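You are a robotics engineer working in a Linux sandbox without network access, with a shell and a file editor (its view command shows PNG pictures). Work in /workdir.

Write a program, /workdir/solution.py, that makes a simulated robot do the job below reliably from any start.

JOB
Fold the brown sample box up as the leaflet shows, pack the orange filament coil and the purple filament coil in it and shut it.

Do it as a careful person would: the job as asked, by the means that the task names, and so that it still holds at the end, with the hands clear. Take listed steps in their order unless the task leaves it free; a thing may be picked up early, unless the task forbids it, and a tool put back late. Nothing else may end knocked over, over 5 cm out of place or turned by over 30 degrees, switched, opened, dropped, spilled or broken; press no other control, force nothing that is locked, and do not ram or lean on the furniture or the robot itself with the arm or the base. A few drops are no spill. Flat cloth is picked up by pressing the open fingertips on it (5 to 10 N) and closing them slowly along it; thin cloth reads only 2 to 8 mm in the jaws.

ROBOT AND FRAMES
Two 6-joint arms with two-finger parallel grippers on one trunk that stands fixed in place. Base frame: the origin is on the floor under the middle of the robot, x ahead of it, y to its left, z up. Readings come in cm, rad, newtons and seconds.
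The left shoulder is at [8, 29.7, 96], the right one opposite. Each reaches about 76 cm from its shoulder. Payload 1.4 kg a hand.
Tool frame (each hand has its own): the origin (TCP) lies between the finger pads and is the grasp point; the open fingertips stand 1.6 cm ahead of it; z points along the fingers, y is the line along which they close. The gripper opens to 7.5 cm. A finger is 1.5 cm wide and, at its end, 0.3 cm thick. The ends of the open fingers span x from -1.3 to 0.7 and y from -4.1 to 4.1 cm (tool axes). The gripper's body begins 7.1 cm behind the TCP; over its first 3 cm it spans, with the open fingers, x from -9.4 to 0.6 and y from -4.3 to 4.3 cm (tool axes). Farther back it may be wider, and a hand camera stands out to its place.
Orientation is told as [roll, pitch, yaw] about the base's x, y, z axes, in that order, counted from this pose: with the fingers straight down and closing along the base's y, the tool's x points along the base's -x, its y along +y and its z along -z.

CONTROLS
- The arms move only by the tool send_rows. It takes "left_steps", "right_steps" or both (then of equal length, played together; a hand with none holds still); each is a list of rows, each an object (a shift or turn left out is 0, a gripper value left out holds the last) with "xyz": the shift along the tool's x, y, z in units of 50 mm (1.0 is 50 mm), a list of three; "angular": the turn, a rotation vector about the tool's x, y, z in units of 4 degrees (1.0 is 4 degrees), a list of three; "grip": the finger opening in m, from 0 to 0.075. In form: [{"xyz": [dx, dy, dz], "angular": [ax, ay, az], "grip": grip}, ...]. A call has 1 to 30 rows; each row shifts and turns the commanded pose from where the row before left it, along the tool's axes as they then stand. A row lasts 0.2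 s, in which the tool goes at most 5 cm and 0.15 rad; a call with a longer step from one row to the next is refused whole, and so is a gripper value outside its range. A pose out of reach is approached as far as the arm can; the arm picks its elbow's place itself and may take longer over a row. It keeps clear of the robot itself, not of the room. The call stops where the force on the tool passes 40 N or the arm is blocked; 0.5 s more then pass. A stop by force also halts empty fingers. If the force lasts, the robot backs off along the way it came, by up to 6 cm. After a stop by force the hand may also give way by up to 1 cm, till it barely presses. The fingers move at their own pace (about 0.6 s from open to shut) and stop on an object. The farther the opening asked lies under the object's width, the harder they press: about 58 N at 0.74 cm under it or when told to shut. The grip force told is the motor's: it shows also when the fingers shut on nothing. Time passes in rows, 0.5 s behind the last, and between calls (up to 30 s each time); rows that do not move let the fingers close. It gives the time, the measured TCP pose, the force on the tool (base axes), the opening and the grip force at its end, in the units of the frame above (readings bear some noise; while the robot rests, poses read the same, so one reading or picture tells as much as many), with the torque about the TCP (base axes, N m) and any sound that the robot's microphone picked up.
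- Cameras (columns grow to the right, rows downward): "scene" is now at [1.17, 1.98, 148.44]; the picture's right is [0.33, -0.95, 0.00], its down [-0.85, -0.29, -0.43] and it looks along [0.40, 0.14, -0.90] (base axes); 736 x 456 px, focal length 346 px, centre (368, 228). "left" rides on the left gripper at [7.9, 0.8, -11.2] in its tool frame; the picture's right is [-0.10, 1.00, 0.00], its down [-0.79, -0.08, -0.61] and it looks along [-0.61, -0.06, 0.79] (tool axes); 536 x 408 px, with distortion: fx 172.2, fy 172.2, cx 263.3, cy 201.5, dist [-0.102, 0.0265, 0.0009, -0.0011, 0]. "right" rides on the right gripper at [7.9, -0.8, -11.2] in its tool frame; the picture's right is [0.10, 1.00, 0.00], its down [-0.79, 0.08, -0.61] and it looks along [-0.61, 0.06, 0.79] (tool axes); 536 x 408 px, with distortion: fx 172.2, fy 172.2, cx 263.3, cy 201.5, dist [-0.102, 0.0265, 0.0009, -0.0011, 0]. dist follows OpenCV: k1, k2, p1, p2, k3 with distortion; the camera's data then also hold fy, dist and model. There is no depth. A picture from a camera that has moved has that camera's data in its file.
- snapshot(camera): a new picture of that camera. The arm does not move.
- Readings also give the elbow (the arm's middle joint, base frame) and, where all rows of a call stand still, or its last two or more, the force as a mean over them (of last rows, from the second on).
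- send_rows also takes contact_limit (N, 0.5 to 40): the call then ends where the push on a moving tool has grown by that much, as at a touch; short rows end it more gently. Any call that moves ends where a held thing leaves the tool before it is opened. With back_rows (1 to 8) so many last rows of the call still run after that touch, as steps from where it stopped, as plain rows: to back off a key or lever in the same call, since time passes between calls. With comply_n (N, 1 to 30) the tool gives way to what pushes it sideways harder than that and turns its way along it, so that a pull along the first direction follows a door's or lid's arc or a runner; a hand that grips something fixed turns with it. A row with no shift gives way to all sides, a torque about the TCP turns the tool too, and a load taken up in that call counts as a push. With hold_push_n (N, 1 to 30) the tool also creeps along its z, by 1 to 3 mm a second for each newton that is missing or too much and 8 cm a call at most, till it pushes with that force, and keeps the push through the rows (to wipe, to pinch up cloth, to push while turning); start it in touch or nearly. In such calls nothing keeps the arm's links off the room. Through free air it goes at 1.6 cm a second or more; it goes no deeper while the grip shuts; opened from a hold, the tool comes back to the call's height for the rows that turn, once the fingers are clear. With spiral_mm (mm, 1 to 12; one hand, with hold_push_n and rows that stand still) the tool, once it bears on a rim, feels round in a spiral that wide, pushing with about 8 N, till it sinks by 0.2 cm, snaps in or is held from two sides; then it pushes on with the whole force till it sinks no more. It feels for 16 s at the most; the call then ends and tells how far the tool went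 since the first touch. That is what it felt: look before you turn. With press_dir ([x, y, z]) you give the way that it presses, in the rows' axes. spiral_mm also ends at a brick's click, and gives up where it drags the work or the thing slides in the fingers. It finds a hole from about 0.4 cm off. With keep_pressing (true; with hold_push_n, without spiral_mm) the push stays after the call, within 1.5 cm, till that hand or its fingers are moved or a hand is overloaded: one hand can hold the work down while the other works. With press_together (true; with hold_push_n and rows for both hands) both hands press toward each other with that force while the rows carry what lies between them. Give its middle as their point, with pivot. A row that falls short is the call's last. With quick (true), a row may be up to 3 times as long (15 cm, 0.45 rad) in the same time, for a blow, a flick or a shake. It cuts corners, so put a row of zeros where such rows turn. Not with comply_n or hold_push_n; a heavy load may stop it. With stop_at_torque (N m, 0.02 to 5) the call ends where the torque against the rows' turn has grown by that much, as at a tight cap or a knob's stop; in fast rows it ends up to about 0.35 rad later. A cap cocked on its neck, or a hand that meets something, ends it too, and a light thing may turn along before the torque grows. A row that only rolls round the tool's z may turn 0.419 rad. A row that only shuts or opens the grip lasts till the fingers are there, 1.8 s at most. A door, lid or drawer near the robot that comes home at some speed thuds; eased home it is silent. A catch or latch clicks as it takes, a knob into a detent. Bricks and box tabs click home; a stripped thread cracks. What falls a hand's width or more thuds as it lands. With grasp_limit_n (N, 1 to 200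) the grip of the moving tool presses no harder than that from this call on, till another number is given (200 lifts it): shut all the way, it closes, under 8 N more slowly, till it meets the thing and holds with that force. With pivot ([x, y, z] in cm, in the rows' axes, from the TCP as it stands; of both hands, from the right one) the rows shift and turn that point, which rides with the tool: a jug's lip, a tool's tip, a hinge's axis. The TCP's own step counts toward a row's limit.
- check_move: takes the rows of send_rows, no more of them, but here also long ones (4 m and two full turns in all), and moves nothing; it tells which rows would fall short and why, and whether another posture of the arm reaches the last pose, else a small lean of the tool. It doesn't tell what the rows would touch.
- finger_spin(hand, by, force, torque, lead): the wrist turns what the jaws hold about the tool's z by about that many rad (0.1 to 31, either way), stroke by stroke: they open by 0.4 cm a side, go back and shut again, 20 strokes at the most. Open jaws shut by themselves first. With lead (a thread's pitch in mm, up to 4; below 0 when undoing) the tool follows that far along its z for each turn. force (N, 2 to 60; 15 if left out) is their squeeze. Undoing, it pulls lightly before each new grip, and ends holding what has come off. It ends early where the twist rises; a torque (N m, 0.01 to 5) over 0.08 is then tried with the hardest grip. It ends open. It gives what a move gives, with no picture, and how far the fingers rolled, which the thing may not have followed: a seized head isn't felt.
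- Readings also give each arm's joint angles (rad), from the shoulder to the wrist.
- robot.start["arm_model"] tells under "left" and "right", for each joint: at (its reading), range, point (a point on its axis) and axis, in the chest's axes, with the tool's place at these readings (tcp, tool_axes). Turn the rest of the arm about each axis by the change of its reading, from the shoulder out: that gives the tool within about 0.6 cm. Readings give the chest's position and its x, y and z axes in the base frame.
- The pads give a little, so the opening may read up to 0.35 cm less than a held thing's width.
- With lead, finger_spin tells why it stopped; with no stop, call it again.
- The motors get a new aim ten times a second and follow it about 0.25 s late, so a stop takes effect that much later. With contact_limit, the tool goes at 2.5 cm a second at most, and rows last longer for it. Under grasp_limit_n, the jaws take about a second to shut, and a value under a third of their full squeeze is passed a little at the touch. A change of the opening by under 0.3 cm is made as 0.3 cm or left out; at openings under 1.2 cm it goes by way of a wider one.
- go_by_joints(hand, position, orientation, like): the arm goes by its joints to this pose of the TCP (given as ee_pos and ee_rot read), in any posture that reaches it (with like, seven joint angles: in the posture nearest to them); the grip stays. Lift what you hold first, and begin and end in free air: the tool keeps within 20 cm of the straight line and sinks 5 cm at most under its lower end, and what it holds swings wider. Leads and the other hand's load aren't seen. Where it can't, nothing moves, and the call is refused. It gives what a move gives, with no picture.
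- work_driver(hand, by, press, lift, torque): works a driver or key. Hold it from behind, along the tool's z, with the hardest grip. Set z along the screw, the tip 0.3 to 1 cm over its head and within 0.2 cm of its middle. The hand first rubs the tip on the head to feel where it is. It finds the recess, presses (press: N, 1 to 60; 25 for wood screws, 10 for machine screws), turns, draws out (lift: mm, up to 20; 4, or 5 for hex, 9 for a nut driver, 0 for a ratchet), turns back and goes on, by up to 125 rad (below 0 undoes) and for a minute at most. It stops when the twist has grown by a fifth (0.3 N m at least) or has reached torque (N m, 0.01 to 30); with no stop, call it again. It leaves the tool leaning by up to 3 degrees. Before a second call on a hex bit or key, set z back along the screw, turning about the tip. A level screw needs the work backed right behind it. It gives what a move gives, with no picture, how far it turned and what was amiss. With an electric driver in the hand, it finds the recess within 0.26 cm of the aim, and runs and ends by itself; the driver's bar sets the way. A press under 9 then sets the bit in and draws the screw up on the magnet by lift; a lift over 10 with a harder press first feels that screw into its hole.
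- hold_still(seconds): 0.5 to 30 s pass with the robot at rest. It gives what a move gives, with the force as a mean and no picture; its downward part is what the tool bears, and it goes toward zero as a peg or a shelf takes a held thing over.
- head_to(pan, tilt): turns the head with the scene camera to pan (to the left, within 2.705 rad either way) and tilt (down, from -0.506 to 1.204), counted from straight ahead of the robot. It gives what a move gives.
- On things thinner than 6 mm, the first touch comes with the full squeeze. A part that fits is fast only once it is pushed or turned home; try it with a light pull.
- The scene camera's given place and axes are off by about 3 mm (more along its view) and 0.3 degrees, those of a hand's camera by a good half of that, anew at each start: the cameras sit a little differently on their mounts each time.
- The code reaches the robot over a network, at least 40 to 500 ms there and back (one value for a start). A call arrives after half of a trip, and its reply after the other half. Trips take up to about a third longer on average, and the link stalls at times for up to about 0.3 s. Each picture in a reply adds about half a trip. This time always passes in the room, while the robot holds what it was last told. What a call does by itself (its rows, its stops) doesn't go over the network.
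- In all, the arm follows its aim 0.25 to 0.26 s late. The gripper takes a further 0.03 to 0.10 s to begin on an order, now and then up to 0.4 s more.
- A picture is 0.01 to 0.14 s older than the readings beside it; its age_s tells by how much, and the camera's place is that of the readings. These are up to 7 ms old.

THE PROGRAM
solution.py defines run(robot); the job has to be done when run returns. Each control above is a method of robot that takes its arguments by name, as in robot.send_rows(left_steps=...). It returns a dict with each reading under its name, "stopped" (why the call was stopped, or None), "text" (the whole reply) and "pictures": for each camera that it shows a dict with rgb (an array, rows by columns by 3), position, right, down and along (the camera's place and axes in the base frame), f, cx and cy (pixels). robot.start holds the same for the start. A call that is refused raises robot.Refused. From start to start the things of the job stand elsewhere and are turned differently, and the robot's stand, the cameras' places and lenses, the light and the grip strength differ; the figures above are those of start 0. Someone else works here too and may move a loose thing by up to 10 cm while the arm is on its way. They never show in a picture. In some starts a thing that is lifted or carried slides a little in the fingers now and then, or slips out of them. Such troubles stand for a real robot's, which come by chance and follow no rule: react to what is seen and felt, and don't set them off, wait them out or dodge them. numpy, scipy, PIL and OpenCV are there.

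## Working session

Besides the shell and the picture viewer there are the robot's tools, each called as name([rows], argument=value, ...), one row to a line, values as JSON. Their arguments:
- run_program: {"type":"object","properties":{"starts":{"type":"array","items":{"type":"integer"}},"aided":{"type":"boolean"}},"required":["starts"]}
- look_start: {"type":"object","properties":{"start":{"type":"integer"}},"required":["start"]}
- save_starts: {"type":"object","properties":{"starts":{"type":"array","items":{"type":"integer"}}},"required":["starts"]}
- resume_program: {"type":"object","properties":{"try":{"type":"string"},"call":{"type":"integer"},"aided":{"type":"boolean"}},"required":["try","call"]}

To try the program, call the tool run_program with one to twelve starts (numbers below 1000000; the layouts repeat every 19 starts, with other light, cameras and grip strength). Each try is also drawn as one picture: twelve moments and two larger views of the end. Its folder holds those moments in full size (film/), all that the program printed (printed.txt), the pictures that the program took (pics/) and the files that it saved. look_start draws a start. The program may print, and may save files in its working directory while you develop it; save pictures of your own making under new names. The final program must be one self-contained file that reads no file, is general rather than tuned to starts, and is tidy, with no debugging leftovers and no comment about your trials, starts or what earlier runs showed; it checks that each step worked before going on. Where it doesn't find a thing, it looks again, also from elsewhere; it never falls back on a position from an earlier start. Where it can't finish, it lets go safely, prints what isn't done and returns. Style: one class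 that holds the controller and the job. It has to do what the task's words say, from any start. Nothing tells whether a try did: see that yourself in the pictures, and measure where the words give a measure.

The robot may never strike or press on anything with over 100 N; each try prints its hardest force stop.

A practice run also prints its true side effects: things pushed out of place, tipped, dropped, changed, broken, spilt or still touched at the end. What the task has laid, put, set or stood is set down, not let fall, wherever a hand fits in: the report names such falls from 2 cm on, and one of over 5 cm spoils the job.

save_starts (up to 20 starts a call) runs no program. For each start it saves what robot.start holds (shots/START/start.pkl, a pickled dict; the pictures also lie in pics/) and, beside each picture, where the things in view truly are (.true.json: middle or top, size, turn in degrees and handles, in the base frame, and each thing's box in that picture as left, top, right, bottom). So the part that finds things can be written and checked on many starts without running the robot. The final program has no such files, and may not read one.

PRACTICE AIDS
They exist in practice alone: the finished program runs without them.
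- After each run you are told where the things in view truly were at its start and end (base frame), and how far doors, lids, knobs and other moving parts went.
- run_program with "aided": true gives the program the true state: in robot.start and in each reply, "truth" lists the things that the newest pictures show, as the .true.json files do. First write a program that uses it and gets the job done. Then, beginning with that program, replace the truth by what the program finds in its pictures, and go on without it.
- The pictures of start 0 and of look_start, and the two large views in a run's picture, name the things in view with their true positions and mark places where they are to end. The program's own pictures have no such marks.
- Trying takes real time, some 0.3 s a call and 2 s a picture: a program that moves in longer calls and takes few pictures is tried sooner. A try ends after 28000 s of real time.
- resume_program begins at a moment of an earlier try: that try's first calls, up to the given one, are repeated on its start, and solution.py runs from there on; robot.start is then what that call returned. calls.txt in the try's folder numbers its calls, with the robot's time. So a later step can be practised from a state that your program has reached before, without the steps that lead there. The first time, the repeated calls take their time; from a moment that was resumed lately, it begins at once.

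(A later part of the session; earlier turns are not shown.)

run_program(starts=[738,733,758,717,724,791], aided=true)

```text
start 738: the program ran to its end; ended at 1128 s after 483 calls; force stops 0; side effects: none; picture: runs/071_start738/film.png
truly, at the start (base frame, cm): brown sample box middle [38.9, 18.0, 74.1], turned 15.0 degrees; orange filament coil middle [33.9, -20.5, 74.8], turned -92.0 degrees; brown sample box inside top [38.9, 18.2, 74.3], turned 15.0 degrees; purple filament coil middle [50.0, -16.6, 74.8], turned 62.0 degrees; brown sample box left side middle [28.7, 15.3, 74.1], turned to -0.0 degrees (shut 90.0, open 0.0); brown sample box left front ear middle [31.5, 4.9, 74.1], turned to -0.0 degrees (shut 90.0, open 0.0); brown sample box left back ear middle [26.0, 25.7, 74.1], turned to 0.0 degrees (shut 90.0, open 0.0); brown sample box front wall middle [41.8, 7.3, 74.1], turned to -0.0 degrees (shut 90.0, open 0.0); brown sample box wall top middle [42.6, 4.2, 74.1], turned to -0.0 degrees (shut 90.0, open 0.0); brown sample box inner wall middle [43.4, 1.1, 74.1], turned to -0.0 degrees (shut 90.0, open 0.0); brown sample box back wall middle [36.1, 28.7, 74.1], turned to -0.0 degrees (shut 90.0, open 0.0); brown sample box left lid wing middle [24.2, 36.9, 74.1], turned to 0.0 degrees (shut 90.0, open 0.0); brown sample box right side middle [49.1, 20.7, 74.1], turned to -0.0 degrees (shut 90.0, open 0.0); brown sample box right front ear middle [51.9, 10.3, 74.1], turned to -0.0 degrees (shut 90.0, open 0.0); brown sample box lid middle [33.4, 38.9, 74.1], turned to -0.0 degrees (shut 90.0, open 0.0); brown sample box right back ear middle [46.4, 31.1, 74.1], turned to 0.0 degrees (shut 90.0, open 0.0)
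truly, at the end (base frame, cm): brown sample box middle [39.4, 5.3, 74.1], turned 1.0 degrees; orange filament coil middle [39.1, 5.4, 75.1], turned -105.0 degrees; brown sample box inside top [39.4, 5.5, 74.3], turned 1.0 degrees; purple filament coil middle [39.3, 6.3, 76.8], turned 45.0 degrees; brown sample box left back ear middle [34.6, 12.8, 77.1], turned to 94.7 degrees (shut 90.0, open 0.0); third computer middle [21.5, 81.0, 82.6], turned 150.0 degrees; brown sample box back wall middle [39.3, 13.6, 77.1], turned to 88.6 degrees (shut 90.0, open 0.0); brown sample box right back ear middle [44.0, 12.9, 77.0], turned to 97.0 degrees (shut 90.0, open 0.0); brown sample box left front ear middle [34.8, -2.6, 77.1], turned to 89.6 degrees (shut 90.0, open 0.0); brown sample box wall top middle [39.6, -2.5, 80.0], turned to 87.4 degrees (shut 90.0, open 0.0); brown sample box front wall middle [39.6, -2.8, 77.1], turned to 89.5 degrees (shut 90.0, open 0.0); brown sample box inner wall middle [39.5, -2.1, 77.1], turned to 91.9 degrees (shut 90.0, open 0.0); brown sample box left lid wing middle [32.3, 5.6, 77.4], turned to 90.9 degrees (shut 90.0, open 0.0); brown sample box lid middle [39.4, 6.0, 79.7], turned to 93.6 degrees (shut 90.0, open 0.0); brown sample box left side middle [31.8, 5.2, 77.1], turned to 89.8 degrees (shut 90.0, open 0.0)
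truly, parts that move: brown sample box left side turns from 90 (shut) to 0 (open) degrees: -0 at the start, -0 to 143 on the way, 89.8 at the end; brown sample box left front ear turns from 90 (shut) to 0 (open) degrees: -0 at the start, -17.8 to 151.1 on the way, 89.6 at the end; brown sample box left back ear turns from 90 (shut) to 0 (open) degrees: 0 at the start, -17.7 to 172 on the way, 94.7 at the end; brown sample box front wall turns from 90 (shut) to 0 (open) degrees: -0 at the start, -0.8 to 90.5 on the way, 89.5 at the end; brown sample box wall top turns from 90 (shut) to 0 (open) degrees: -0 at the start, -0.6 to 92 on the way, 87.4 at the end; brown sample box inner wall turns from 90 (shut) to 0 (open) degrees: -0 at the start, -0 to 128.3 on the way, 91.9 at the end; brown sample box back wall turns from 90 (shut) to 0 (open) degrees: -0 at the start, -1.7 to 90.7 on the way, 88.6 at the end; brown sample box left lid wing turns from 90 (shut) to 0 (open) degrees: 0 at the start, 0 to 160.5 on the way, 90.9 at the end

start 733: the program ran to its end; ended at 1085 s after 488 calls; force stops 2, the hardest at 40 N; side effects: none; picture: runs/071_start733/film.png
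truly, at the start (base frame, cm): brown sample box middle [38.1, 7.4, 74.1], turned 23.0 degrees; orange filament coil middle [26.9, -19.3, 74.8], turned 63.0 degrees; brown sample box inside top [38.0, 7.5, 74.3], turned 23.0 degrees; purple filament coil middle [54.0, -21.3, 74.8], turned -39.0 degrees; brown sample box back wall middle [33.8, 17.6, 74.1], turned to -0.0 degrees (shut 90.0, open 0.0); brown sample box left back ear middle [24.2, 13.2, 74.1], turned to 0.0 degrees (shut 90.0, open 0.0); brown sample box left side middle [28.4, 3.3, 74.1], turned to -0.0 degrees (shut 90.0, open 0.0); brown sample box right back ear middle [43.7, 21.4, 74.1], turned to 0.0 degrees (shut 90.0, open 0.0); brown sample box right side middle [47.9, 11.5, 74.1], turned to -0.0 degrees (shut 90.0, open 0.0); brown sample box lid middle [29.8, 27.3, 74.1], turned to 0.0 degrees (shut 90.0, open 0.0); brown sample box left lid wing middle [20.9, 24.0, 74.1], turned to 0.0 degrees (shut 90.0, open 0.0); brown sample box front wall middle [42.4, -2.8, 74.1], turned to -0.0 degrees (shut 90.0, open 0.0); brown sample box left front ear middle [32.5, -6.6, 74.1], turned to -0.0 degrees (shut 90.0, open 0.0); brown sample box wall top middle [43.6, -5.8, 74.1], turned to -0.0 degrees (shut 90.0, open 0.0); brown sample box right lid wing middle [38.4, 31.3, 74.1], turned to 0.0 degrees (shut 90.0, open 0.0); brown sample box right front ear middle [52.0, 1.5, 74.1], turned to -0.0 degrees (shut 90.0, open 0.0)
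truly, at the end (base frame, cm): brown sample box middle [37.5, 6.4, 74.1], turned 0.0 degrees; orange filament coil middle [39.3, 6.7, 75.1], turned 20.0 degrees; brown sample box inside top [37.5, 6.6, 74.3], turned 0.0 degrees; purple filament coil middle [39.2, 7.1, 76.8], turned -46.0 degrees; third computer middle [16.5, 76.0, 82.6], turned 150.0 degrees; brown sample box left back ear middle [32.7, 14.0, 77.0], turned to 94.5 degrees (shut 90.0, open 0.0); brown sample box back wall middle [37.4, 14.6, 77.1], turned to 88.4 degrees (shut 90.0, open 0.0); brown sample box right back ear middle [42.2, 14.0, 77.1], turned to 94.1 degrees (shut 90.0, open 0.0); brown sample box wall top middle [37.5, -1.5, 80.0], turned to 87.4 degrees (shut 90.0, open 0.0); brown sample box left lid wing middle [30.2, 6.8, 77.4], turned to 88.6 degrees (shut 90.0, open 0.0); brown sample box lid middle [37.5, 7.1, 79.7], turned to 93.7 degrees (shut 90.0, open 0.0); brown sample box left side middle [29.8, 6.4, 77.1], turned to 90.3 degrees (shut 90.0, open 0.0); brown sample box front wall middle [37.5, -1.8, 77.1], turned to 89.5 degrees (shut 90.0, open 0.0); brown sample box inner wall middle [37.5, -1.1, 77.1], turned to 91.8 degrees (shut 90.0, open 0.0)
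truly, parts that move: brown sample box back wall turns from 90 (shut) to 0 (open) degrees: -0 at the start, -1.6 to 90.6 on the way, 88.4 at the end; brown sample box left back ear turns from 90 (shut) to 0 (open) degrees: 0 at the start, -21.4 to 172.1 on the way, 94.5 at the end; brown sample box left side turns from 90 (shut) to 0 (open) degrees: -0 at the start, -0 to 144.3 on the way, 90.3 at the end; brown sample box right back ear turns from 90 (shut) to 0 (open) degrees: 0 at the start, -12.6 to 172 on the way, 94.1 at the end; brown sample box right side turns from 90 (shut) to 0 (open) degrees: -0 at the start, -0 to 140.9 on the way, 89.8 at the end; brown sample box lid turns from 90 (shut) to 0 (open) degrees: 0 at the start, -1.3 to 93.7 on the way, 93.7 at the end; brown sample box left lid wing turns from 90 (shut) to 0 (open) degrees: 0 at the start, 0 to 157 on the way, 88.6 at the end; brown sample box front wall turns from 90 (shut) to 0 (open) degrees: -0 at the start, -3.2 to 91.4 on the way, 89.5 at the end

start 758: the program ran to its end; ended at 722 s after 342 calls; force stops 2, the hardest at 40 N; side effects: orange filament coil was let fall 4 cm into its place; picture: runs/071_start758/film.png
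truly, at the start (base frame, cm): brown sample box middle [46.0, 9.5, 74.1], turned 3.0 degrees; orange filament coil middle [40.9, -21.3, 74.8], turned -96.0 degrees; brown sample box inside top [46.0, 9.7, 74.3], turned 3.0 degrees; purple filament coil middle [67.4, -19.3, 74.8], turned 56.0 degrees; brown sample box inner wall middle [47.1, -8.0, 74.1], turned to -0.0 degrees (shut 90.0, open 0.0); brown sample box left front ear middle [36.1, -1.8, 74.1], turned to -0.0 degrees (shut 90.0, open 0.0); brown sample box wall top middle [46.9, -4.8, 74.1], turned to -0.0 degrees (shut 90.0, open 0.0); brown sample box front wall middle [46.7, -1.5, 74.1], turned to -0.0 degrees (shut 90.0, open 0.0); brown sample box left lid wing middle [35.3, 30.9, 74.1], turned to 0.0 degrees (shut 90.0, open 0.0); brown sample box lid flap middle [44.2, 41.2, 74.1], turned to 0.0 degrees (shut 90.0, open 0.0); brown sample box left side middle [35.5, 8.9, 74.1], turned to -0.0 degrees (shut 90.0, open 0.0); brown sample box right front ear middle [57.2, -0.6, 74.1], turned to -0.0 degrees (shut 90.0, open 0.0); brown sample box lid middle [44.8, 31.1, 74.1], turned to 0.0 degrees (shut 90.0, open 0.0); third computer middle [26.5, 76.0, 82.6], turned 150.0 degrees; brown sample box left back ear middle [34.9, 19.6, 74.1], turned to 0.0 degrees (shut 90.0, open 0.0); brown sample box right side middle [56.6, 10.1, 74.1], turned to -0.0 degrees (shut 90.0, open 0.0)
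truly, at the end (base frame, cm): brown sample box middle [37.8, 6.4, 74.1], turned 0.0 degrees; orange filament coil middle [37.4, 1.4, 78.5], turned -115.0 degrees; brown sample box inside top [37.8, 6.6, 74.3], turned 0.0 degrees; purple filament coil middle [67.4, -19.3, 74.8], turned 56.0 degrees; brown sample box lid flap middle [37.7, 32.3, 87.5], turned to 66.5 degrees (shut 90.0, open 0.0); brown sample box left lid wing middle [30.4, 25.2, 83.2], turned to 87.3 degrees (shut 90.0, open 0.0); brown sample box lid middle [37.7, 26.1, 81.1], turned to -0.2 degrees (shut 90.0, open 0.0); brown sample box right lid wing middle [44.9, 25.2, 83.2], turned to 90.6 degrees (shut 90.0, open 0.0); third computer middle [26.5, 76.0, 82.6], turned 150.0 degrees; brown sample box back wall middle [37.8, 17.1, 75.7], turned to 31.4 degrees (shut 90.0, open 0.0); brown sample box left back ear middle [33.0, 13.7, 77.1], turned to 100.0 degrees (shut 90.0, open 0.0); brown sample box right back ear middle [42.5, 14.0, 77.1], turned to 94.8 degrees (shut 90.0, open 0.0); brown sample box wall top middle [37.8, -1.4, 80.0], turned to 88.1 degrees (shut 90.0, open 0.0); brown sample box left side middle [30.1, 6.4, 77.1], turned to 89.9 degrees (shut 90.0, open 0.0); brown sample box front wall middle [37.8, -1.8, 77.1], turned to 89.5 degrees (shut 90.0, open 0.0); brown sample box inner wall middle [37.8, -1.1, 77.1], turned to 91.2 degrees (shut 90.0, open 0.0)
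truly, parts that move: brown sample box inner wall turns from 90 (shut) to 0 (open) degrees: -0 at the start, -0 to 127.2 on the way, 91.2 at the end; brown sample box left front ear turns from 90 (shut) to 0 (open) degrees: -0 at the start, -17.2 to 150 on the way, 89.6 at the end; brown sample box wall top turns from 90 (shut) to 0 (open) degrees: -0 at the start, -0.9 to 90.7 on the way, 88.1 at the end; brown sample box front wall turns from 90 (shut) to 0 (open) degrees: -0 at the start, -0.2 to 90.5 on the way, 89.5 at the end; brown sample box left lid wing turns from 90 (shut) to 0 (open) degrees: 0 at the start, 0 to 156.6 on the way, 87.3 at the end; brown sample box lid flap turns from 90 (shut) to 0 (open) degrees: 0 at the start, 0 to 126.6 on the way, 66.5 at the end; brown sample box left side turns from 90 (shut) to 0 (open) degrees: -0 at the start, -0 to 142.7 on the way, 89.9 at the end; brown sample box right front ear turns from 90 (shut) to 0 (open) degrees: -0 at the start, -9.4 to 147.7 on the way, 89.6 at the end
Not done: packing the coils, shutting the box (a coil cannot be found).

start 717: the program ran to its end; ended at 1005 s after 459 calls; force stops 0; side effects: none; picture: runs/071_start717/film.png
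truly, at the start (base frame, cm): brown sample box middle [48.1, 17.4, 74.2], turned 25.0 degrees; orange filament coil middle [48.1, -13.4, 74.8], turned -54.0 degrees; brown sample box inside top [48.0, 17.6, 74.3], turned 25.0 degrees; purple filament coil middle [65.2, -22.0, 74.8], turned 128.0 degrees; brown sample box left back ear middle [34.0, 22.8, 74.2], turned to -0.0 degrees (shut 90.0, open 0.0); brown sample box back wall middle [43.5, 27.5, 74.2], turned to -0.1 degrees (shut 90.0, open 0.0); brown sample box left side middle [38.5, 13.0, 74.2], turned to -0.0 degrees (shut 90.0, open 0.0); brown sample box left lid wing middle [30.3, 33.5, 74.2], turned to -0.0 degrees (shut 90.0, open 0.0); brown sample box lid middle [39.1, 37.1, 74.2], turned to 0.0 degrees (shut 90.0, open 0.0); brown sample box right back ear middle [53.2, 31.6, 74.2], turned to -0.0 degrees (shut 90.0, open 0.0); brown sample box left front ear middle [43.0, 3.3, 74.2], turned to 0.0 degrees (shut 90.0, open 0.0); brown sample box right side middle [57.7, 21.8, 74.2], turned to -0.0 degrees (shut 90.0, open 0.0); brown sample box front wall middle [52.7, 7.4, 74.2], turned to 0.0 degrees (shut 90.0, open 0.0); brown sample box right lid wing middle [47.5, 41.3, 74.2], turned to -0.0 degrees (shut 90.0, open 0.0); brown sample box wall top middle [54.1, 4.4, 74.2], turned to -0.0 degrees (shut 90.0, open 0.0); brown sample box lid flap middle [34.9, 46.3, 74.1], turned to -0.0 degrees (shut 90.0, open 0.0)
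truly, at the end (base frame, cm): brown sample box middle [42.1, 18.1, 74.1], turned 7.0 degrees; orange filament coil middle [49.0, -22.6, 74.8], turned -69.0 degrees; brown sample box inside top [42.1, 18.3, 74.3], turned 7.0 degrees; purple filament coil middle [65.2, -22.0, 74.8], turned 128.0 degrees; brown sample box left lid wing middle [30.2, 38.8, 74.1], turned to -0.0 degrees (shut 90.0, open 0.0); brown sample box lid flap middle [38.5, 49.6, 74.2], turned to 0.0 degrees (shut 90.0, open 0.0); brown sample box lid middle [39.6, 39.6, 74.1], turned to 0.0 degrees (shut 90.0, open 0.0); brown sample box left back ear middle [34.0, 26.9, 77.8], turned to 51.5 degrees (shut 90.0, open 0.0); brown sample box back wall middle [40.8, 29.1, 74.1], turned to -0.0 degrees (shut 90.0, open 0.0); brown sample box right lid wing middle [49.0, 41.0, 74.2], turned to 0.5 degrees (shut 90.0, open 0.0); brown sample box right back ear middle [47.6, 28.1, 77.8], turned to 58.9 degrees (shut 90.0, open 0.0); third computer middle [31.5, 76.0, 82.6], turned 150.0 degrees; brown sample box left side middle [33.1, 17.0, 76.7], turned to 60.4 degrees (shut 90.0, open 0.0); brown sample box right side middle [50.9, 19.1, 76.8], turned to 65.3 degrees (shut 90.0, open 0.0); brown sample box left front ear middle [36.6, 9.1, 78.1], turned to 81.6 degrees (shut 90.0, open 0.0); brown sample box inner wall middle [43.3, 7.8, 82.6], turned to 45.5 degrees (shut 90.0, open 0.0)
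truly, parts that move: brown sample box left back ear turns from 90 (shut) to 0 (open) degrees: -0 at the start, -4.7 to 157.8 on the way, 51.5 at the end; brown sample box back wall turns from 90 (shut) to 0 (open) degrees: -0.1 at the start, -0.5 to 0.6 on the way, -0 at the end; brown sample box left side turns from 90 (shut) to 0 (open) degrees: -0 at the start, -0.1 to 123.5 on the way, 60.4 at the end; brown sample box left lid wing turns from 90 (shut) to 0 (open) degrees: -0 at the start, -0 to -0 on the way, -0 at the end; brown sample box lid turns from 90 (shut) to 0 (open) degrees: 0 at the start, -0.2 to 0.1 on the way, 0 at the end; brown sample box right back ear turns from 90 (shut) to 0 (open) degrees: -0 at the start, -9.6 to 157.6 on the way, 58.9 at the end; brown sample box left front ear turns from 90 (shut) to 0 (open) degrees: 0 at the start, -0.8 to 150.6 on the way, 81.6 at the end; brown sample box right side turns from 90 (shut) to 0 (open) degrees: -0 at the start, -0 to 139.5 on the way, 65.3 at the end
Not done: folding the box, packing the coils, shutting the box (the inner wall's tabs do not click home).

start 724: the program ran to its end; ended at 837 s after 388 calls; force stops 1, the hardest at 40 N; side effects: none; picture: runs/071_start724/film.png
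truly, at the start (base frame, cm): brown sample box middle [43.1, 3.7, 74.1], turned -8.0 degrees; orange filament coil middle [42.2, -23.3, 74.8], turned -42.0 degrees; brown sample box inside top [43.1, 3.9, 74.3], turned -8.0 degrees; purple filament coil middle [64.9, -17.3, 74.8], turned 81.0 degrees; brown sample box inner wall middle [40.7, -13.6, 74.1], turned to -0.0 degrees (shut 90.0, open 0.0); brown sample box left side middle [32.7, 5.2, 74.1], turned to -0.0 degrees (shut 90.0, open 0.0); brown sample box wall top middle [41.1, -10.5, 74.1], turned to -0.0 degrees (shut 90.0, open 0.0); brown sample box left back ear middle [34.2, 15.8, 74.1], turned to 0.0 degrees (shut 90.0, open 0.0); brown sample box front wall middle [41.6, -7.3, 74.1], turned to -0.0 degrees (shut 90.0, open 0.0); brown sample box left front ear middle [31.2, -5.5, 74.1], turned to -0.0 degrees (shut 90.0, open 0.0); brown sample box back wall middle [44.7, 14.7, 74.1], turned to -0.0 degrees (shut 90.0, open 0.0); brown sample box left lid wing middle [36.8, 26.8, 74.1], turned to 0.0 degrees (shut 90.0, open 0.0); brown sample box right front ear middle [52.1, -8.4, 74.1], turned to -0.0 degrees (shut 90.0, open 0.0); brown sample box lid middle [46.1, 25.1, 74.1], turned to 0.0 degrees (shut 90.0, open 0.0); brown sample box right side middle [53.6, 2.2, 74.1], turned to -0.0 degrees (shut 90.0, open 0.0); brown sample box right back ear middle [55.1, 12.9, 74.1], turned to 0.0 degrees (shut 90.0, open 0.0)
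truly, at the end (base frame, cm): brown sample box middle [38.5, 6.8, 74.1], turned 1.0 degrees; orange filament coil middle [38.4, 7.0, 75.1], turned -81.0 degrees; brown sample box inside top [38.5, 7.0, 74.3], turned 1.0 degrees; purple filament coil middle [38.0, 7.4, 76.8], turned 75.0 degrees; third computer middle [26.5, 76.0, 82.6], turned 150.0 degrees; brown sample box left back ear middle [33.6, 14.5, 77.1], turned to 90.4 degrees (shut 90.0, open 0.0); brown sample box back wall middle [38.3, 15.1, 77.1], turned to 88.0 degrees (shut 90.0, open 0.0); brown sample box right back ear middle [43.1, 14.7, 77.1], turned to 90.4 degrees (shut 90.0, open 0.0); brown sample box left lid wing middle [31.3, 7.1, 77.4], turned to 90.4 degrees (shut 90.0, open 0.0); brown sample box wall top middle [38.6, -1.0, 80.0], turned to 87.6 degrees (shut 90.0, open 0.0); brown sample box lid middle [38.5, 7.5, 79.7], turned to 93.9 degrees (shut 90.0, open 0.0); brown sample box left side middle [30.8, 6.7, 77.1], turned to 89.7 degrees (shut 90.0, open 0.0); brown sample box front wall middle [38.6, -1.4, 77.1], turned to 89.5 degrees (shut 90.0, open 0.0); brown sample box inner wall middle [38.6, -0.7, 77.1], turned to 91.7 degrees (shut 90.0, open 0.0)
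truly, parts that move: brown sample box inner wall turns from 90 (shut) to 0 (open) degrees: -0 at the start, -0 to 127.9 on the way, 91.7 at the end; brown sample box left side turns from 90 (shut) to 0 (open) degrees: -0 at the start, -0 to 142.9 on the way, 89.7 at the end; brown sample box wall top turns from 90 (shut) to 0 (open) degrees: -0 at the start, -0.5 to 91.8 on the way, 87.6 at the end; brown sample box left back ear turns from 90 (shut) to 0 (open) degrees: 0 at the start, -17.4 to 172 on the way, 90.4 at the end; brown sample box front wall turns from 90 (shut) to 0 (open) degrees: -0 at the start, -2.1 to 90.5 on the way, 89.5 at the end; brown sample box left front ear turns from 90 (shut) to 0 (open) degrees: -0 at the start, -17.5 to 150.6 on the way, 89.6 at the end; brown sample box back wall turns from 90 (shut) to 0 (open) degrees: -0 at the start, -1.3 to 90.6 on the way, 88 at the end; brown sample box left lid wing turns from 90 (shut) to 0 (open) degrees: 0 at the start, 0 to 159.3 on the way, 90.4 at the end

start 791: the program ran to its end; ended at 1010 s after 473 calls; force stops 0; side effects: none; picture: runs/071_start791/film.png
truly, at the start (base frame, cm): brown sample box middle [36.4, 14.1, 74.2], turned -5.0 degrees; orange filament coil middle [32.3, -21.4, 74.8], turned 78.0 degrees; brown sample box inside top [36.4, 14.3, 74.3], turned -5.0 degrees; purple filament coil middle [61.8, -16.3, 74.8], turned -154.0 degrees; brown sample box left front ear middle [25.0, 4.3, 74.2], turned to 0.0 degrees (shut 90.0, open 0.0); brown sample box left side middle [25.9, 15.0, 74.2], turned to -0.0 degrees (shut 90.0, open 0.0); brown sample box front wall middle [35.5, 3.1, 74.2], turned to 0.0 degrees (shut 90.0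, open 0.0); brown sample box wall top middle [35.2, -0.1, 74.2], turned to -0.0 degrees (shut 90.0, open 0.0); brown sample box inner wall middle [35.0, -3.3, 74.2], turned to -0.0 degrees (shut 90.0, open 0.0); brown sample box left back ear middle [26.8, 25.7, 74.2], turned to -0.0 degrees (shut 90.0, open 0.0); brown sample box back wall middle [37.3, 25.2, 74.2], turned to -0.1 degrees (shut 90.0, open 0.0); brown sample box right front ear middle [46.0, 2.5, 74.2], turned to 0.0 degrees (shut 90.0, open 0.0); brown sample box right side middle [46.9, 13.3, 74.2], turned to -0.0 degrees (shut 90.0, open 0.0); brown sample box right back ear middle [47.8, 24.0, 74.2], turned to -0.0 degrees (shut 90.0, open 0.0); brown sample box left lid wing middle [28.8, 36.8, 74.2], turned to -0.0 degrees (shut 90.0, open 0.0); brown sample box lid middle [38.2, 35.7, 74.2], turned to 0.0 degrees (shut 90.0, open 0.0)
truly, at the end (base frame, cm): brown sample box middle [38.2, 5.5, 74.1], turned 0.0 degrees; orange filament coil middle [38.4, 5.5, 75.1], turned 60.0 degrees; brown sample box inside top [38.2, 5.7, 74.3], turned 0.0 degrees; purple filament coil middle [38.3, 6.2, 76.8], turned -166.0 degrees; brown sample box left back ear middle [33.5, 13.3, 77.1], turned to 90.9 degrees (shut 90.0, open 0.0); third computer middle [16.5, 81.0, 82.6], turned 150.0 degrees; brown sample box back wall middle [38.2, 13.8, 77.1], turned to 88.1 degrees (shut 90.0, open 0.0); brown sample box right back ear middle [42.9, 13.3, 77.1], turned to 90.8 degrees (shut 90.0, open 0.0); brown sample box wall top middle [38.2, -2.4, 80.0], turned to 86.3 degrees (shut 90.0, open 0.0); brown sample box front wall middle [38.2, -2.7, 77.1], turned to 89.5 degrees (shut 90.0, open 0.0); brown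 sample box inner wall middle [38.2, -2.0, 77.1], turned to 92.9 degrees (shut 90.0, open 0.0); brown sample box lid flap middle [38.2, -1.5, 77.0], turned to 85.9 degrees (shut 90.0, open 0.0); brown sample box left lid wing middle [31.0, 5.9, 77.4], turned to 90.9 degrees (shut 90.0, open 0.0); brown sample box lid middle [38.2, 6.2, 79.7], turned to 94.0 degrees (shut 90.0, open 0.0); brown sample box left side middle [30.6, 5.5, 77.1], turned to 89.8 degrees (shut 90.0, open 0.0)
truly, parts that move: brown sample box left front ear turns from 90 (shut) to 0 (open) degrees: 0 at the start, -24.5 to 149.9 on the way, 89.6 at the end; brown sample box left side turns from 90 (shut) to 0 (open) degrees: -0 at the start, -0 to 145.5 on the way, 89.8 at the end; brown sample box front wall turns from 90 (shut) to 0 (open) degrees: 0 at the start, -0.2 to 90.5 on the way, 89.5 at the end; brown sample box wall top turns from 90 (shut) to 0 (open) degrees: -0 at the start, -0.6 to 90.9 on the way, 86.3 at the end; brown sample box inner wall turns from 90 (shut) to 0 (open) degrees: -0 at the start, -0 to 131.3 on the way, 92.9 at the end; brown sample box left back ear turns from 90 (shut) to 0 (open) degrees: -0 at the start, -24.5 to 172 on the way, 90.9 at the end; brown sample box back wall turns from 90 (shut) to 0 (open) degrees: -0.1 at the start, -1.7 to 90.6 on the way, 88.1 at the end; brown sample box right front ear turns from 90 (shut) to 0 (open) degrees: 0 at the start, -13.1 to 151 on the way, 89.6 at the end
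```

```bash
cd /workdir && for r in runs/071_start*; do echo "== $r"; grep "SCENARIO\|HALT\|STUCK\|^END\|Error\|thud" $r/trace.txt | cut -d'|' -f1 | cut -c1-110; grep DONE $r/trace.txt | tail -1 | cut -c1-220; done
```

```text
== runs/071_start717
HALT 175 fold_three_ears twist_ear pinch check_grasp : the jaws do not hold what they should
HALT 266 close_front lock_inner : the tabs have not clicked home
HALT 329 close_front lock_inner : the tabs have not clicked home
HALT 390 close_front lock_inner : the tabs have not clicked home
HALT 452 close_front lock_inner : the tabs have not clicked home
STUCK 458 the inner wall's tabs do not click home
END 459 1004.7
DONE 217 t=466 the last ear does not stay in | inner=37 Sn=68 EnF=78 EnB=82 Sf=82? EfF=76 EfB=82 | box(38.5,6.8,1.0)
== runs/071_start724
SCENARIO drop (3, -11)
HALT 329 pack_coil check_grasp : the jaws do not hold what they should
END 388 836.5
DONE 385 t=829 the lid does not stay shut | front=90 top=88 inner=92 back=88 lid=94 flap=86 Sn=90 Wn=90 EnF=90? EnB=90 Sf=90 Wf=90 EfF=90? EfB=90 | box(38.5,6.8,0.9)
== runs/071_start733
SCENARIO move box by [4, -7, -10]
SCENARIO moved inner=43 Sf=81? 
HALT 93 crease look : the box is not where it was
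SCENARIO move box by [3, 9, -10]
SCENARIO moved inner=40 Sn=82 EnF=77 EnB=82 Sf=81 EfF=77? EfB=82 
HALT 199 close_front hold_floor look : the box is not where it was
SCENARIO move box by [-2, 9, 10]
SCENARIO moved front=90? top=89 inner=91 flap=67 Sn=90 Wn=89 EnF=90? EnB=96 Sf=91 Wf=92 EfF=90? EfB=96 
HALT 370 g raise_back bring_box shift_box look : the box is not where it was
SCENARIO drop None
HALT 414 pack_coil check_grasp : the jaws do not hold what they should
SCENARIO move box by [4, 7, -10]
SCENARIO move halted the box is not where it was
SCENARIO moved front=90 top=88 inner=91 back=21 flap=109 Sn=90 Wn=89 EnF=90? EnB=96 Sf=91 Wf=92 EfF=90? EfB=96
HALT 446 close_lid look : the box is not where it was
END 488 1085.1
DONE 485 t=1077 the lid does not stay shut | front=90 top=87 inner=92 back=88 lid=94 flap=86 Sn=90 Wn=89 EnF=90? EnB=94 Sf=90 Wf=88 EfF=90? EfB=94 | box(37.5,6.4,0.2)
== runs/071_start738
SCENARIO estimate shifted [7, -6, 10]
HALT 18 bring_box drag_box look : the box is not where it was
SCENARIO move box by [3, 9, 10]
SCENARIO moved inner=41? Sn=82 EnF=-4 EnB=-4 Sf=80 
SCENARIO move box by [4, 8, -8]
SCENARIO moved front=90? top=88 inner=91? flap=72 Sn=90 EnF=90 EnB=96 Sf=91 EfF=90? EfB=101 
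HALT 286 crease look : the box is not where it was
SCENARIO move box by [2, 8, 10]
SCENARIO moved front=90? top=88 inner=91? back=31 flap=68 Sn=90 Wn=91 EnF=90? EnB=96 Sf=91 Wf=91 EfF=90? EfB=1
SCENARIO coil shifted [-5, 8]
HALT 400 pack_coil look : the box is not where it was
HALT 416 pack_coil look : the box is not where it was
END 483 1128.2
DONE 480 t=1120 the lid does not stay shut | front=90 top=87 inner=92 back=89 lid=94 flap=86 Sn=90 Wn=91 EnF=90 EnB=95 Sf=90? Wf=91 EfF=90? EfB=97 | box(39.4,5.3,1.0)
== runs/071_start758
SCENARIO drop (0, -6)
STUCK 341 a coil cannot be found
END 342 722.1
DONE 317 t=678 the back wall does not come up | front=90 top=88 inner=91 back=32 flap=66 Sn=90 Wn=87 EnF=90 EnB=100? Sf=90 Wf=91 EfF=90 EfB=95? | box(37.8,6.4,0)
== runs/071_start791
SCENARIO move box by [3, -7, 8]
SCENARIO moved  
HALT 37 crease look : the box is not where it was
SCENARIO move box by [1, 5, 8]
SCENARIO moved inner=37 Sn=84 EnF=77? EnB=82 Sf=81 EfB=82 
HALT 194 g fold_last_ear twist_ear pinch check_grasp : the jaws do not hold what they should
SCENARIO move box by [3, 4, -8]
SCENARIO moved front=90? top=90? inner=90? Sn=91 EnF=90? EnB=70 Sf=89? EfF=90? EfB=64 
SCENARIO move box by [3, 8, 8]
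SCENARIO moved front=90? top=88 inner=92? Sn=90 EnF=90 EnB=97 Sf=90 EfF=90? EfB=97 
HALT 308 crease look : the box is not where it was
SCENARIO coil shifted [6, -7]
END 473 1010.3
DONE 470 t=1003 the lid does not stay shut | front=90 top=86 inner=93 back=88 lid=94 flap=86 Sn=90 Wn=91 EnF=90? EnB=91 Sf=90 Wf=89 EfF=90? EfB=91 | box(38.2,5.5,0)
```

```bash
cd /workdir && python3 tr.py 071_start717 88 245 ts | cut -c1-170
```

```text
#89 L(4.6,3.0,9.0) d(0.1,0.1,0.3) F(-5,3,-1) g7.5
DONE 90 a panel does not stay up: ('side |
#91 L(11.8,4.1,10.0) d(-0.2,0.6,0.3) F(-8,2,-1) g0.0
#92 R(-2.8,-5.8,9.8) d(-0.3,0,-0.1) F(-6,-5,0) g0.0
#94 R(-2.5,-4.0,0.3) d(0.1,0,0.4) F(-1,1,6) g0.0
#95 R(-2.5,-4.0,0.3) d(0,-0.2,0.3) F(0,0,10) g0.0
#96 L(3.9,4.0,3.1) d(0.6,-0.1,0.3) F(9,1,1) g0.0 Sf=135
#97 L(3.9,4.0,3.1) d(0.3,-0.1,0.3) F(7,0,2) g0.0 EfF=-4 EfB=-4
#98 L(3.9,4.0,3.1) d(0.1,-0.1,0.4) F(10,1,1) g0.0 Sf=138 EfF=-7 EfB=-7
#99 L(3.9,4.0,2.9) d(-0.1,0,0.4) F(5,0,5) g0.0
#101 L(9.1,4.0,10.0) d(-0.3,0.3,-0.6) F(0,0,-2) g0.0 Sf=81 EfF=0 EfB=0
#102 R(-2.5,-31.0,13.9) d(-0.3,-0.1,-0.3) F(6,1,0) g0.0
DONE 103  |
DONE 103 a side wall does not stay up |
#104 L(-2.7,11.0,9.0) d(0,0.2,-0.2) F(5,1,-1) g0.0 R(-3.2,-11.0,9.0) d(0,0.1,0.1) F(-6,-4,1) g0.0
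#107 L(-2.6,11.0,0.3) d(-0.2,0.3,-0.2) F(3,-2,10) g0.0 R(-3.1,-11.0,0.3) d(0,-0.2,0) F(-1,0,9) g0.0
#108 L(-2.6,11.0,0.3) d(-1.6,0,-0.1) F(-9,-2,12) g0.0 R(-3.1,-11.0,0.3) d(-0.3,-0.1,0.1) F(-12,-4,11) g0.0
#109 L(-2.6,11.0,9.0) d(0,0,0) F(-1,0,-2) g0.0 R(-3.1,-11.0,9.0) d(-0.4,0.2,-0.4) F(0,-1,-2) g0.0
#111 R(-10.8,-41.5,13.9) d(-0.2,0,0) F(5,2,0) g0.0
#112 L(-2.7,11.0,9.0) d(0.1,0.1,-0.2) F(5,2,-1) g0.0 R(-3.2,-11.2,8.8) d(-0.1,0.3,0.1) F(-5,-4,0) g0.0
#115 L(-2.7,11.0,0.3) d(-0.3,0.3,-0.1) F(3,-1,10) g0.0 R(-2.9,-11.0,0.3) d(-0.3,0.1,0.1) F(0,1,9) g0.0
#116 L(-2.7,11.0,0.3) d(-1.5,0.1,-0.1) F(-9,-1,12) g0.0 R(-2.9,-11.0,0.3) d(-0.4,0.2,0.2) F(-12,-4,10) g0.0
#117 L(-2.7,11.0,9.0) d(0,0,0) F(0,0,-2) g0.0 R(-2.9,-11.0,9.0) d(-0.4,0.4,-0.3) F(0,-1,-3) g0.0
#119 R(-10.8,-41.5,13.9) d(-0.4,0,-0.1) F(4,1,0) g0.0
#120 L(-2.9,11.0,9.0) d(0.2,0.1,-0.2) F(5,2,0) g0.0 R(-3.3,-11.2,8.8) d(-0.4,-0.1,-0.2) F(-5,-4,0) g0.0
#123 L(-2.9,11.0,0.3) d(-0.3,0.3,-0.2) F(3,-2,10) g0.0 R(-3.0,-11.0,0.3) d(-0.4,0.1,0) F(-1,1,9) g0.0
#124 L(-2.9,11.0,0.3) d(-1.6,0.1,-0.1) F(-9,-2,13) g0.0 R(-3.0,-11.0,0.3) d(-0.5,0.2,0.1) F(-12,-4,10) g0.0
#125 L(-2.9,11.0,9.0) d(-0.1,0,0.1) F(0,0,-3) g0.0 R(-3.0,-11.0,9.0) d(-0.5,0.2,-0.4) F(0,0,-2) g0.0
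#127 R(-10.9,-41.6,13.9) d(-0.4,0.1,0.1) F(5,1,0) g0.0
#128 L(-2.9,11.0,9.0) d(0.3,0.1,-0.1) F(5,2,-1) g0.0 R(-3.3,-11.2,8.8) d(-0.3,0,-0.2) F(-6,-4,0) g0.0
#131 L(-2.9,11.0,0.3) d(-0.3,0.3,-0.2) F(3,-1,8) g0.0 R(-3.1,-11.0,0.3) d(-0.3,0.1,0) F(2,2,9) g0.0
#132 L(-2.9,11.0,0.3) d(-1.5,0.1,-0.1) F(-9,-1,13) g0.0 R(-3.1,-11.0,0.3) d(-0.5,0.3,0.2) F(-11,-4,10) g0.0
#133 L(-2.9,11.0,9.0) d(0,0,0) F(-0,0,-2) g0.0 R(-3.1,-11.0,9.0) d(-0.4,0.3,-0.5) F(-1,1,-2) g0.0
#135 R(-10.9,-41.6,13.9) d(-0.4,0,0) F(5,2,-1) g0.0
#136 L(-10.4,2.8,8.8) d(-0.7,0.3,0) F(4,-2,-1) g7.5
#137 L(-6.6,3.0,4.0) d(-0.5,0.3,-0.2) F(1,-1,1) g7.5
#139 L(-6.5,3.0,0.3) d(0,-0.1,-0.1) F(1,-2,3) g7.5
#140 L(-7.3,3.0,0.3) d(0.4,-0.1,-0.7) F(-9,2,22) g5.2 Sn=49
#141 L(-6.7,3.0,5.5) d(-0.6,0.1,-0.1) F(3,-1,-2) g7.5 Sn=20
#143 L(-6.3,3.0,0.3) d(0,0,0) F(1,0,2) g7.5
#144 L(-7.3,3.0,0.3) d(0.7,-0.2,-0.8) F(-7,2,18) g4.9 Sn=71 box(43.1,16.7,0)
#145 L(-6.7,3.0,5.5) d(-0.4,0.1,-0.1) F(4,-2,-1) g7.5 Sn=33 box(42.7,16.8,0)
#147 L(-7.5,3.0,3.5) d(-0.9,0,0.1) F(-6,1,5) g0.8 Sn=75 box(43.1,16.8,0.2)
#148 L(-7.7,3.0,3.5) d(-0.5,0.2,0.3) F(-5,2,1) g0.7  box(45.3,17.2,-0.4)
#149 L(-5.5,3.0,2.8) d(0.9,0,0.2) F(-5,2,6) g0.2 Sn=123 box(44.9,17.0,-0.7)
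#151 L(-4.6,3.0,7.0) d(-0.1,0,0.1) F(-2,-1,-2) g7.5 Sn=69 box(43.2,17.6,-0.5)
#153 L(-4.7,3.0,9.0) d(-0.4,0,0) F(5,-3,1) g7.5
#154 see l 0.75 err(0.1,0.3,0.7) Sn:89/69
DONE 154 a panel does not stay up: ('side |
DONE 154  |
DONE 154 a side wall does not stay up |
#155 R(-11.0,-42.7,15.4) d(-0.4,-0.3,-0.1) F(0,1,-3) g0.0
#156 R(-16.7,-57.8,20.0) d(0.4,-0.1,0.2) F(4,0,3) g0.0
#157 coil orange (48.9,-22.6) true ([49.0, -22.6, 74.8], 0)
#157 coil purple (65.1,-22.0) true ([65.2, -22.0, 74.8], 0)
DONE 157  |
DONE 157  |
#158 L(0,14.0,12.0) d(-0.4,0.1,0.2) F(-6,1,-1) g0.0
#159 R(4.9,-21.1,10.9) d(-0.2,0.2,-0.1) F(-8,-2,2) g4.5
#160 see r 0.75 err(0.0,0.1,0.6) Sn:89/69
#161 R(5.0,-17.5,2.4) d(0,0,0.1) F(-6,-3,4) g4.5
#162 R(5.0,-17.5,2.4) d(0.3,0,0.1) F(-5,-2,2) g0.2 inner=37
#163 R(5.0,-17.5,2.4) d(0.3,0.3,-0.1) F(5,3,-2) g0.2  box(39.6,16.5,0.5)
#164 L(8.3,12.3,9.1) d(-0.6,0.1,0.2) F(-7,0,-1) g3.5
#165 see l 0.61 err(0.2,0.1,0.3) Sn:89/69
#166 L(8.0,12.2,4.0) d(0.2,0,0.1) F(0,-1,2) g3.5
#167 L(8.0,12.2,4.0) d(0.3,-0.1,0.1) F(0,-1,4) g0.3 Sf=84 EfB=-3
#168 L(6.4,3.7,4.1) d(-0.5,-0.2,0.1) F(-6,2,4) g0.2 EfB=158
#169 L(3.8,7.7,9.4) d(-0.1,0,-0.1) F(0,-2,-3) g2.9 Sf=81 EfB=82
#170 see l 0.78 err(-0.2,0.1,0.4) Sn:89/69
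#171 L(-7.4,11.3,9.1) d(-0.6,0,0.1) F(5,-1,-0) g3.5
#172 see l 0.75 err(0.0,0.2,0.7) Sn:89/69
#173 L(-7.7,11.2,4.1) d(-1.5,0,-0.1) F(-2,1,4) g3.5 Sn=50 EnB=-5 box(39.5,16.3,0.7) tilt1
#174 L(-7.7,11.2,4.1) d(6.1,0.4,1.3) F(1,-1,-2) g3.5 Sn=54 EnB=0 box(39.5,16.3,0.7) tilt1
#175 L(-7.7,11.2,4.1) d(-0.9,0,-0.1) F(1,-1,2) g0.0  box(39.5,16.3,0.7) tilt1
HALT 175 fold_three_ears twist_ear pinch check_grasp : the jaws do not hold what they should
#176 L(-7.7,11.2,15.4) d(-0.1,-0.1,0.1) F(1,0,-2) g0.0  box(39.5,16.3,0.7) tilt1
#177 R(5.2,-18.1,16.0) d(-0.3,0,-0.2) F(0,0,-3) g7.5
#178 L(-12.1,29.6,20.0) d(-0.4,-0.3,0.1) F(1,1,-3) g0.0 R(-13.2,-56.3,20.0) d(-0.5,0.2,0.1) F(4,-1,1) g7.5
#179 see s 0.82 err(-0.1,-0.1,0.0) Sn:89/54
#180 L(0.2,14.0,12.0) d(0.3,-0.1,-0.2) F(-5,0,-1) g0.0
#181 R(4.9,-21.1,10.9) d(-0.1,-0.1,-0.4) F(-5,0,0) g4.5
#182 see r 0.69 err(-0.1,-0.1,0.0) Sn:89/54
#183 R(5.0,-17.5,2.3) d(0,0,0.2) F(-7,-1,3) g4.5
#184 R(5.0,-17.5,2.3) d(0.4,0,0.2) F(-5,-2,3) g0.3
#185 R(5.0,-17.5,2.3) d(0.1,0.1,0.2) F(-6,-2,2) g0.3
#186 L(-7.6,11.2,9.1) d(0.1,0.2,-0.1) F(3,-1,-1) g7.5  box(39.9,16.4,0.2)
#187 see l 0.77 err(0.2,0.2,0.8) inner:41/36 Sn:89/54
#188 L(-7.7,11.2,4.1) d(-0.1,0.2,-0.1) F(1,-1,3) g7.5
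#189 L(-7.7,11.2,4.1) d(0.3,0.2,-0.2) F(0,-1,3) g0.2 Sn=89 box(40.4,16.5,-0.7) tilt1
#190 L(-6.5,4.6,4.0) d(0.2,-0.1,-0.1) F(4,-1,2) g0.2 EnB=158
#191 L(-4.3,7.8,9.1) d(-0.2,0.1,0.1) F(0,-1,-3) g2.9 Sn=69 EnB=82
#192 see l 0.68 err(0.1,0.2,1.1) inner:41/36 Sn:83/69
#193 L(-7.9,-11.2,9.1) d(-0.5,0.5,0.2) F(-2,4,0) g7.5
#194 see l 0.60 err(-0.1,0.1,0.7) inner:41/36 Sn:84/69
#195 L(-7.7,-11.2,4.0) d(0,-0.1,0) F(1,0,2) g7.5
#196 L(-7.7,-11.2,4.0) d(-0.1,-0.1,-0.2) F(0,0,4) g0.2 Sn=88
#197 L(-6.1,-4.8,4.1) d(0.2,0,-0.2) F(3,-2,1) g0.2 EnF=151
#198 L(-4.4,-8.0,9.2) d(-0.2,0.1,-0.1) F(0,0,-3) g3.0 Sn=68 EnF=78
#199 see l 0.69 err(-0.3,-0.1,0.3) inner:41/36 Sn:73/68
#200 L(0,14.0,12.0) d(-0.6,0.1,-0.1) F(6,0,0) g0.0
#201 R(5.0,-18.1,2.4) d(-0.3,0.1,-0.1) F(2,1,-3) g0.3  box(38.7,6.9,1.2) tilt2
#202 R(5.0,-21.0,11.0) d(-0.1,-0.2,-0.3) F(-1,1,-2) g4.5
DONE 202 the ears do not stay in |
#203 L(-0.2,12.6,9.9) d(0,0.3,-0.2) F(5,1,-0) g0.0
#205 L(0,11.0,0.3) d(-0.2,0.2,0) F(1,0,6) g0.0
#206 L(0,11.0,0.3) d(-0.5,0.4,-0.4) F(1,-2,16) g0.0
#207 R(8.2,-12.0,9.2) d(-0.4,-0.1,0.1) F(-10,-6,-1) g3.5
#209 R(7.9,-12.2,4.0) d(0.3,0.1,0.2) F(1,0,3) g3.5
TEXT stopped in row 2 (right hand): the held thing left the tool; CMD=MEAS
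#211 R(7.9,-12.2,4.0) d(-0.1,0.2,0.2) F(0,0,4) g0.2 Sf=86
#212 R(5.5,-4.2,4.1) d(-2.2,-1.3,-2.0) F(5,6,-1) g0.2 MISS 0.9 EfF=147
#213 R(3.7,-8.2,9.4) d(-0.8,-0.1,-0.6) F(-2,-1,-3) g3.0 MISS 0.4 Sf=82 EfF=76
#216 R(0.1,-20.1,12.9) d(-0.5,-0.3,-0.5) F(6,1,-1) g0.0
#217 L(0,12.5,10.2) d(-0.6,0.1,-0.5) F(0,0,-2) g0.0
DONE 217 the last ear does not stay in |
#219 L(0.9,4.0,10.0) d(0.1,-0.2,-0.1) F(-5,1,0) g0.0
#221 L(1.0,2.5,0.3) d(-0.1,0.1,0) F(1,0,5) g0.0
#222 L(1.0,2.5,0.3) d(-0.7,0.4,-0.5) F(1,-3,16) g0.0
#223 R(-0.2,-21.0,10.9) d(-0.2,0.1,-0.3) F(5,0,-2) g4.5
#225 R(0,-17.5,2.3) d(-0.1,-0.1,-0.1) F(1,-1,3) g4.5
#226 R(0,-17.5,2.3) d(0.2,-0.1,-0.1) F(0,-2,2) g0.2
#227 R(0,-8.5,9.9) d(0.2,0.1,0.6) F(-3,-11,0) g0.2 Sf=77 EfF=84 EnF=81 front=71
#228 R(0,-14.2,12.2) d(0,0.3,0.1) F(-2,1,-2) g4.5 inner=40 EfF=76 EnF=78 front=32
#229 R(1.1,-19.4,12.6) d(0.2,-0.2,-0.3) F(0,0,2) g5.5
#230 R(1.0,-19.3,5.8) d(-0.3,0,-0.3) F(0,1,2) g5.5
#231 see r 0.67 err(0.1,-0.3,0.7) inner:47/40 Sf:83/77
#232 R(1.0,-6.8,6.5) d(0,-0.1,0.6) F(-5,-6,4) g6.0 inner=43 EfF=89 EnF=89 front=87
#233 R(1.0,-7.1,5.6) d(0.1,0.2,0.4) F(0,-1,7) g4.7 top=3 inner=51 EfF=92 EnF=98 front=91
#234 L(0,6.5,9.7) d(-0.2,0.2,-0.3) F(-5,-1,0) g7.5 inner=55
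#235 see l 0.61 err(0.1,-0.3,0.7) Sn:71/66 EnF:92/98 Sf:82/75
#236 L(0,6.5,5.9) d(-1.9,0.8,-1.3) F(-1,-3,6) g7.5 inner=58 Sf=92 EfB=74 EnB=59 EnF=94 front=88 box(38.2,7.1,2.9)
#237 L(0,6.5,5.2) d(-2.4,2.0,-3.1) F(0,1,3) g5.1 Sf=84 EfF=89 EfB=70 EnB=35
#238 R(1.0,-7.0,3.9) d(0,0.6,1.4) F(-3,-6,16) g4.4 top=6 inner=64 EfF=112 Sn=71 EnF=103 front=92
#239 R(1.0,-7.1,3.4) d(-0.1,0.6,1.7) F(-2,-7,24) g4.2 inner=68
#240 R(1.0,-7.1,3.4) d(0,0.9,1.8) F(-3,-6,18) g3.8 Sf=81 EfF=140 Sn=74 EnF=112 front=96
#241 R(1.0,-7.1,3.3) d(0,1.0,2.4) F(-3,-7,19) g3.1 inner=74 EfF=134
#242 R(1.0,-7.2,3.0) d(0,1.2,3.1) F(-5,-7,16) g2.7 EfF=130 EnB=32 EnF=115
#243 R(1.0,-7.4,2.7) d(0,1.4,3.8) F(-5,-9,22) g2.4 inner=80 EfF=127
#244 R(1.0,-7.8,0.7) d(1.2,3.0,5.8) F(-9,-5,27) g2.2 top=12 inner=75 Sf=78 EfF=124 Sn=78 EnF=118 box(39.1,8.7,6.7)
#245 R(1.0,-7.8,0.6) d(2.7,3.5,6.1) F(-9,-5,27) g0.0 inner=67 Sn=75 box(40.0,9.8,10.7)
TEXT stopped in row 5 (right hand): the arm was blocked; CMD=MEAS
```

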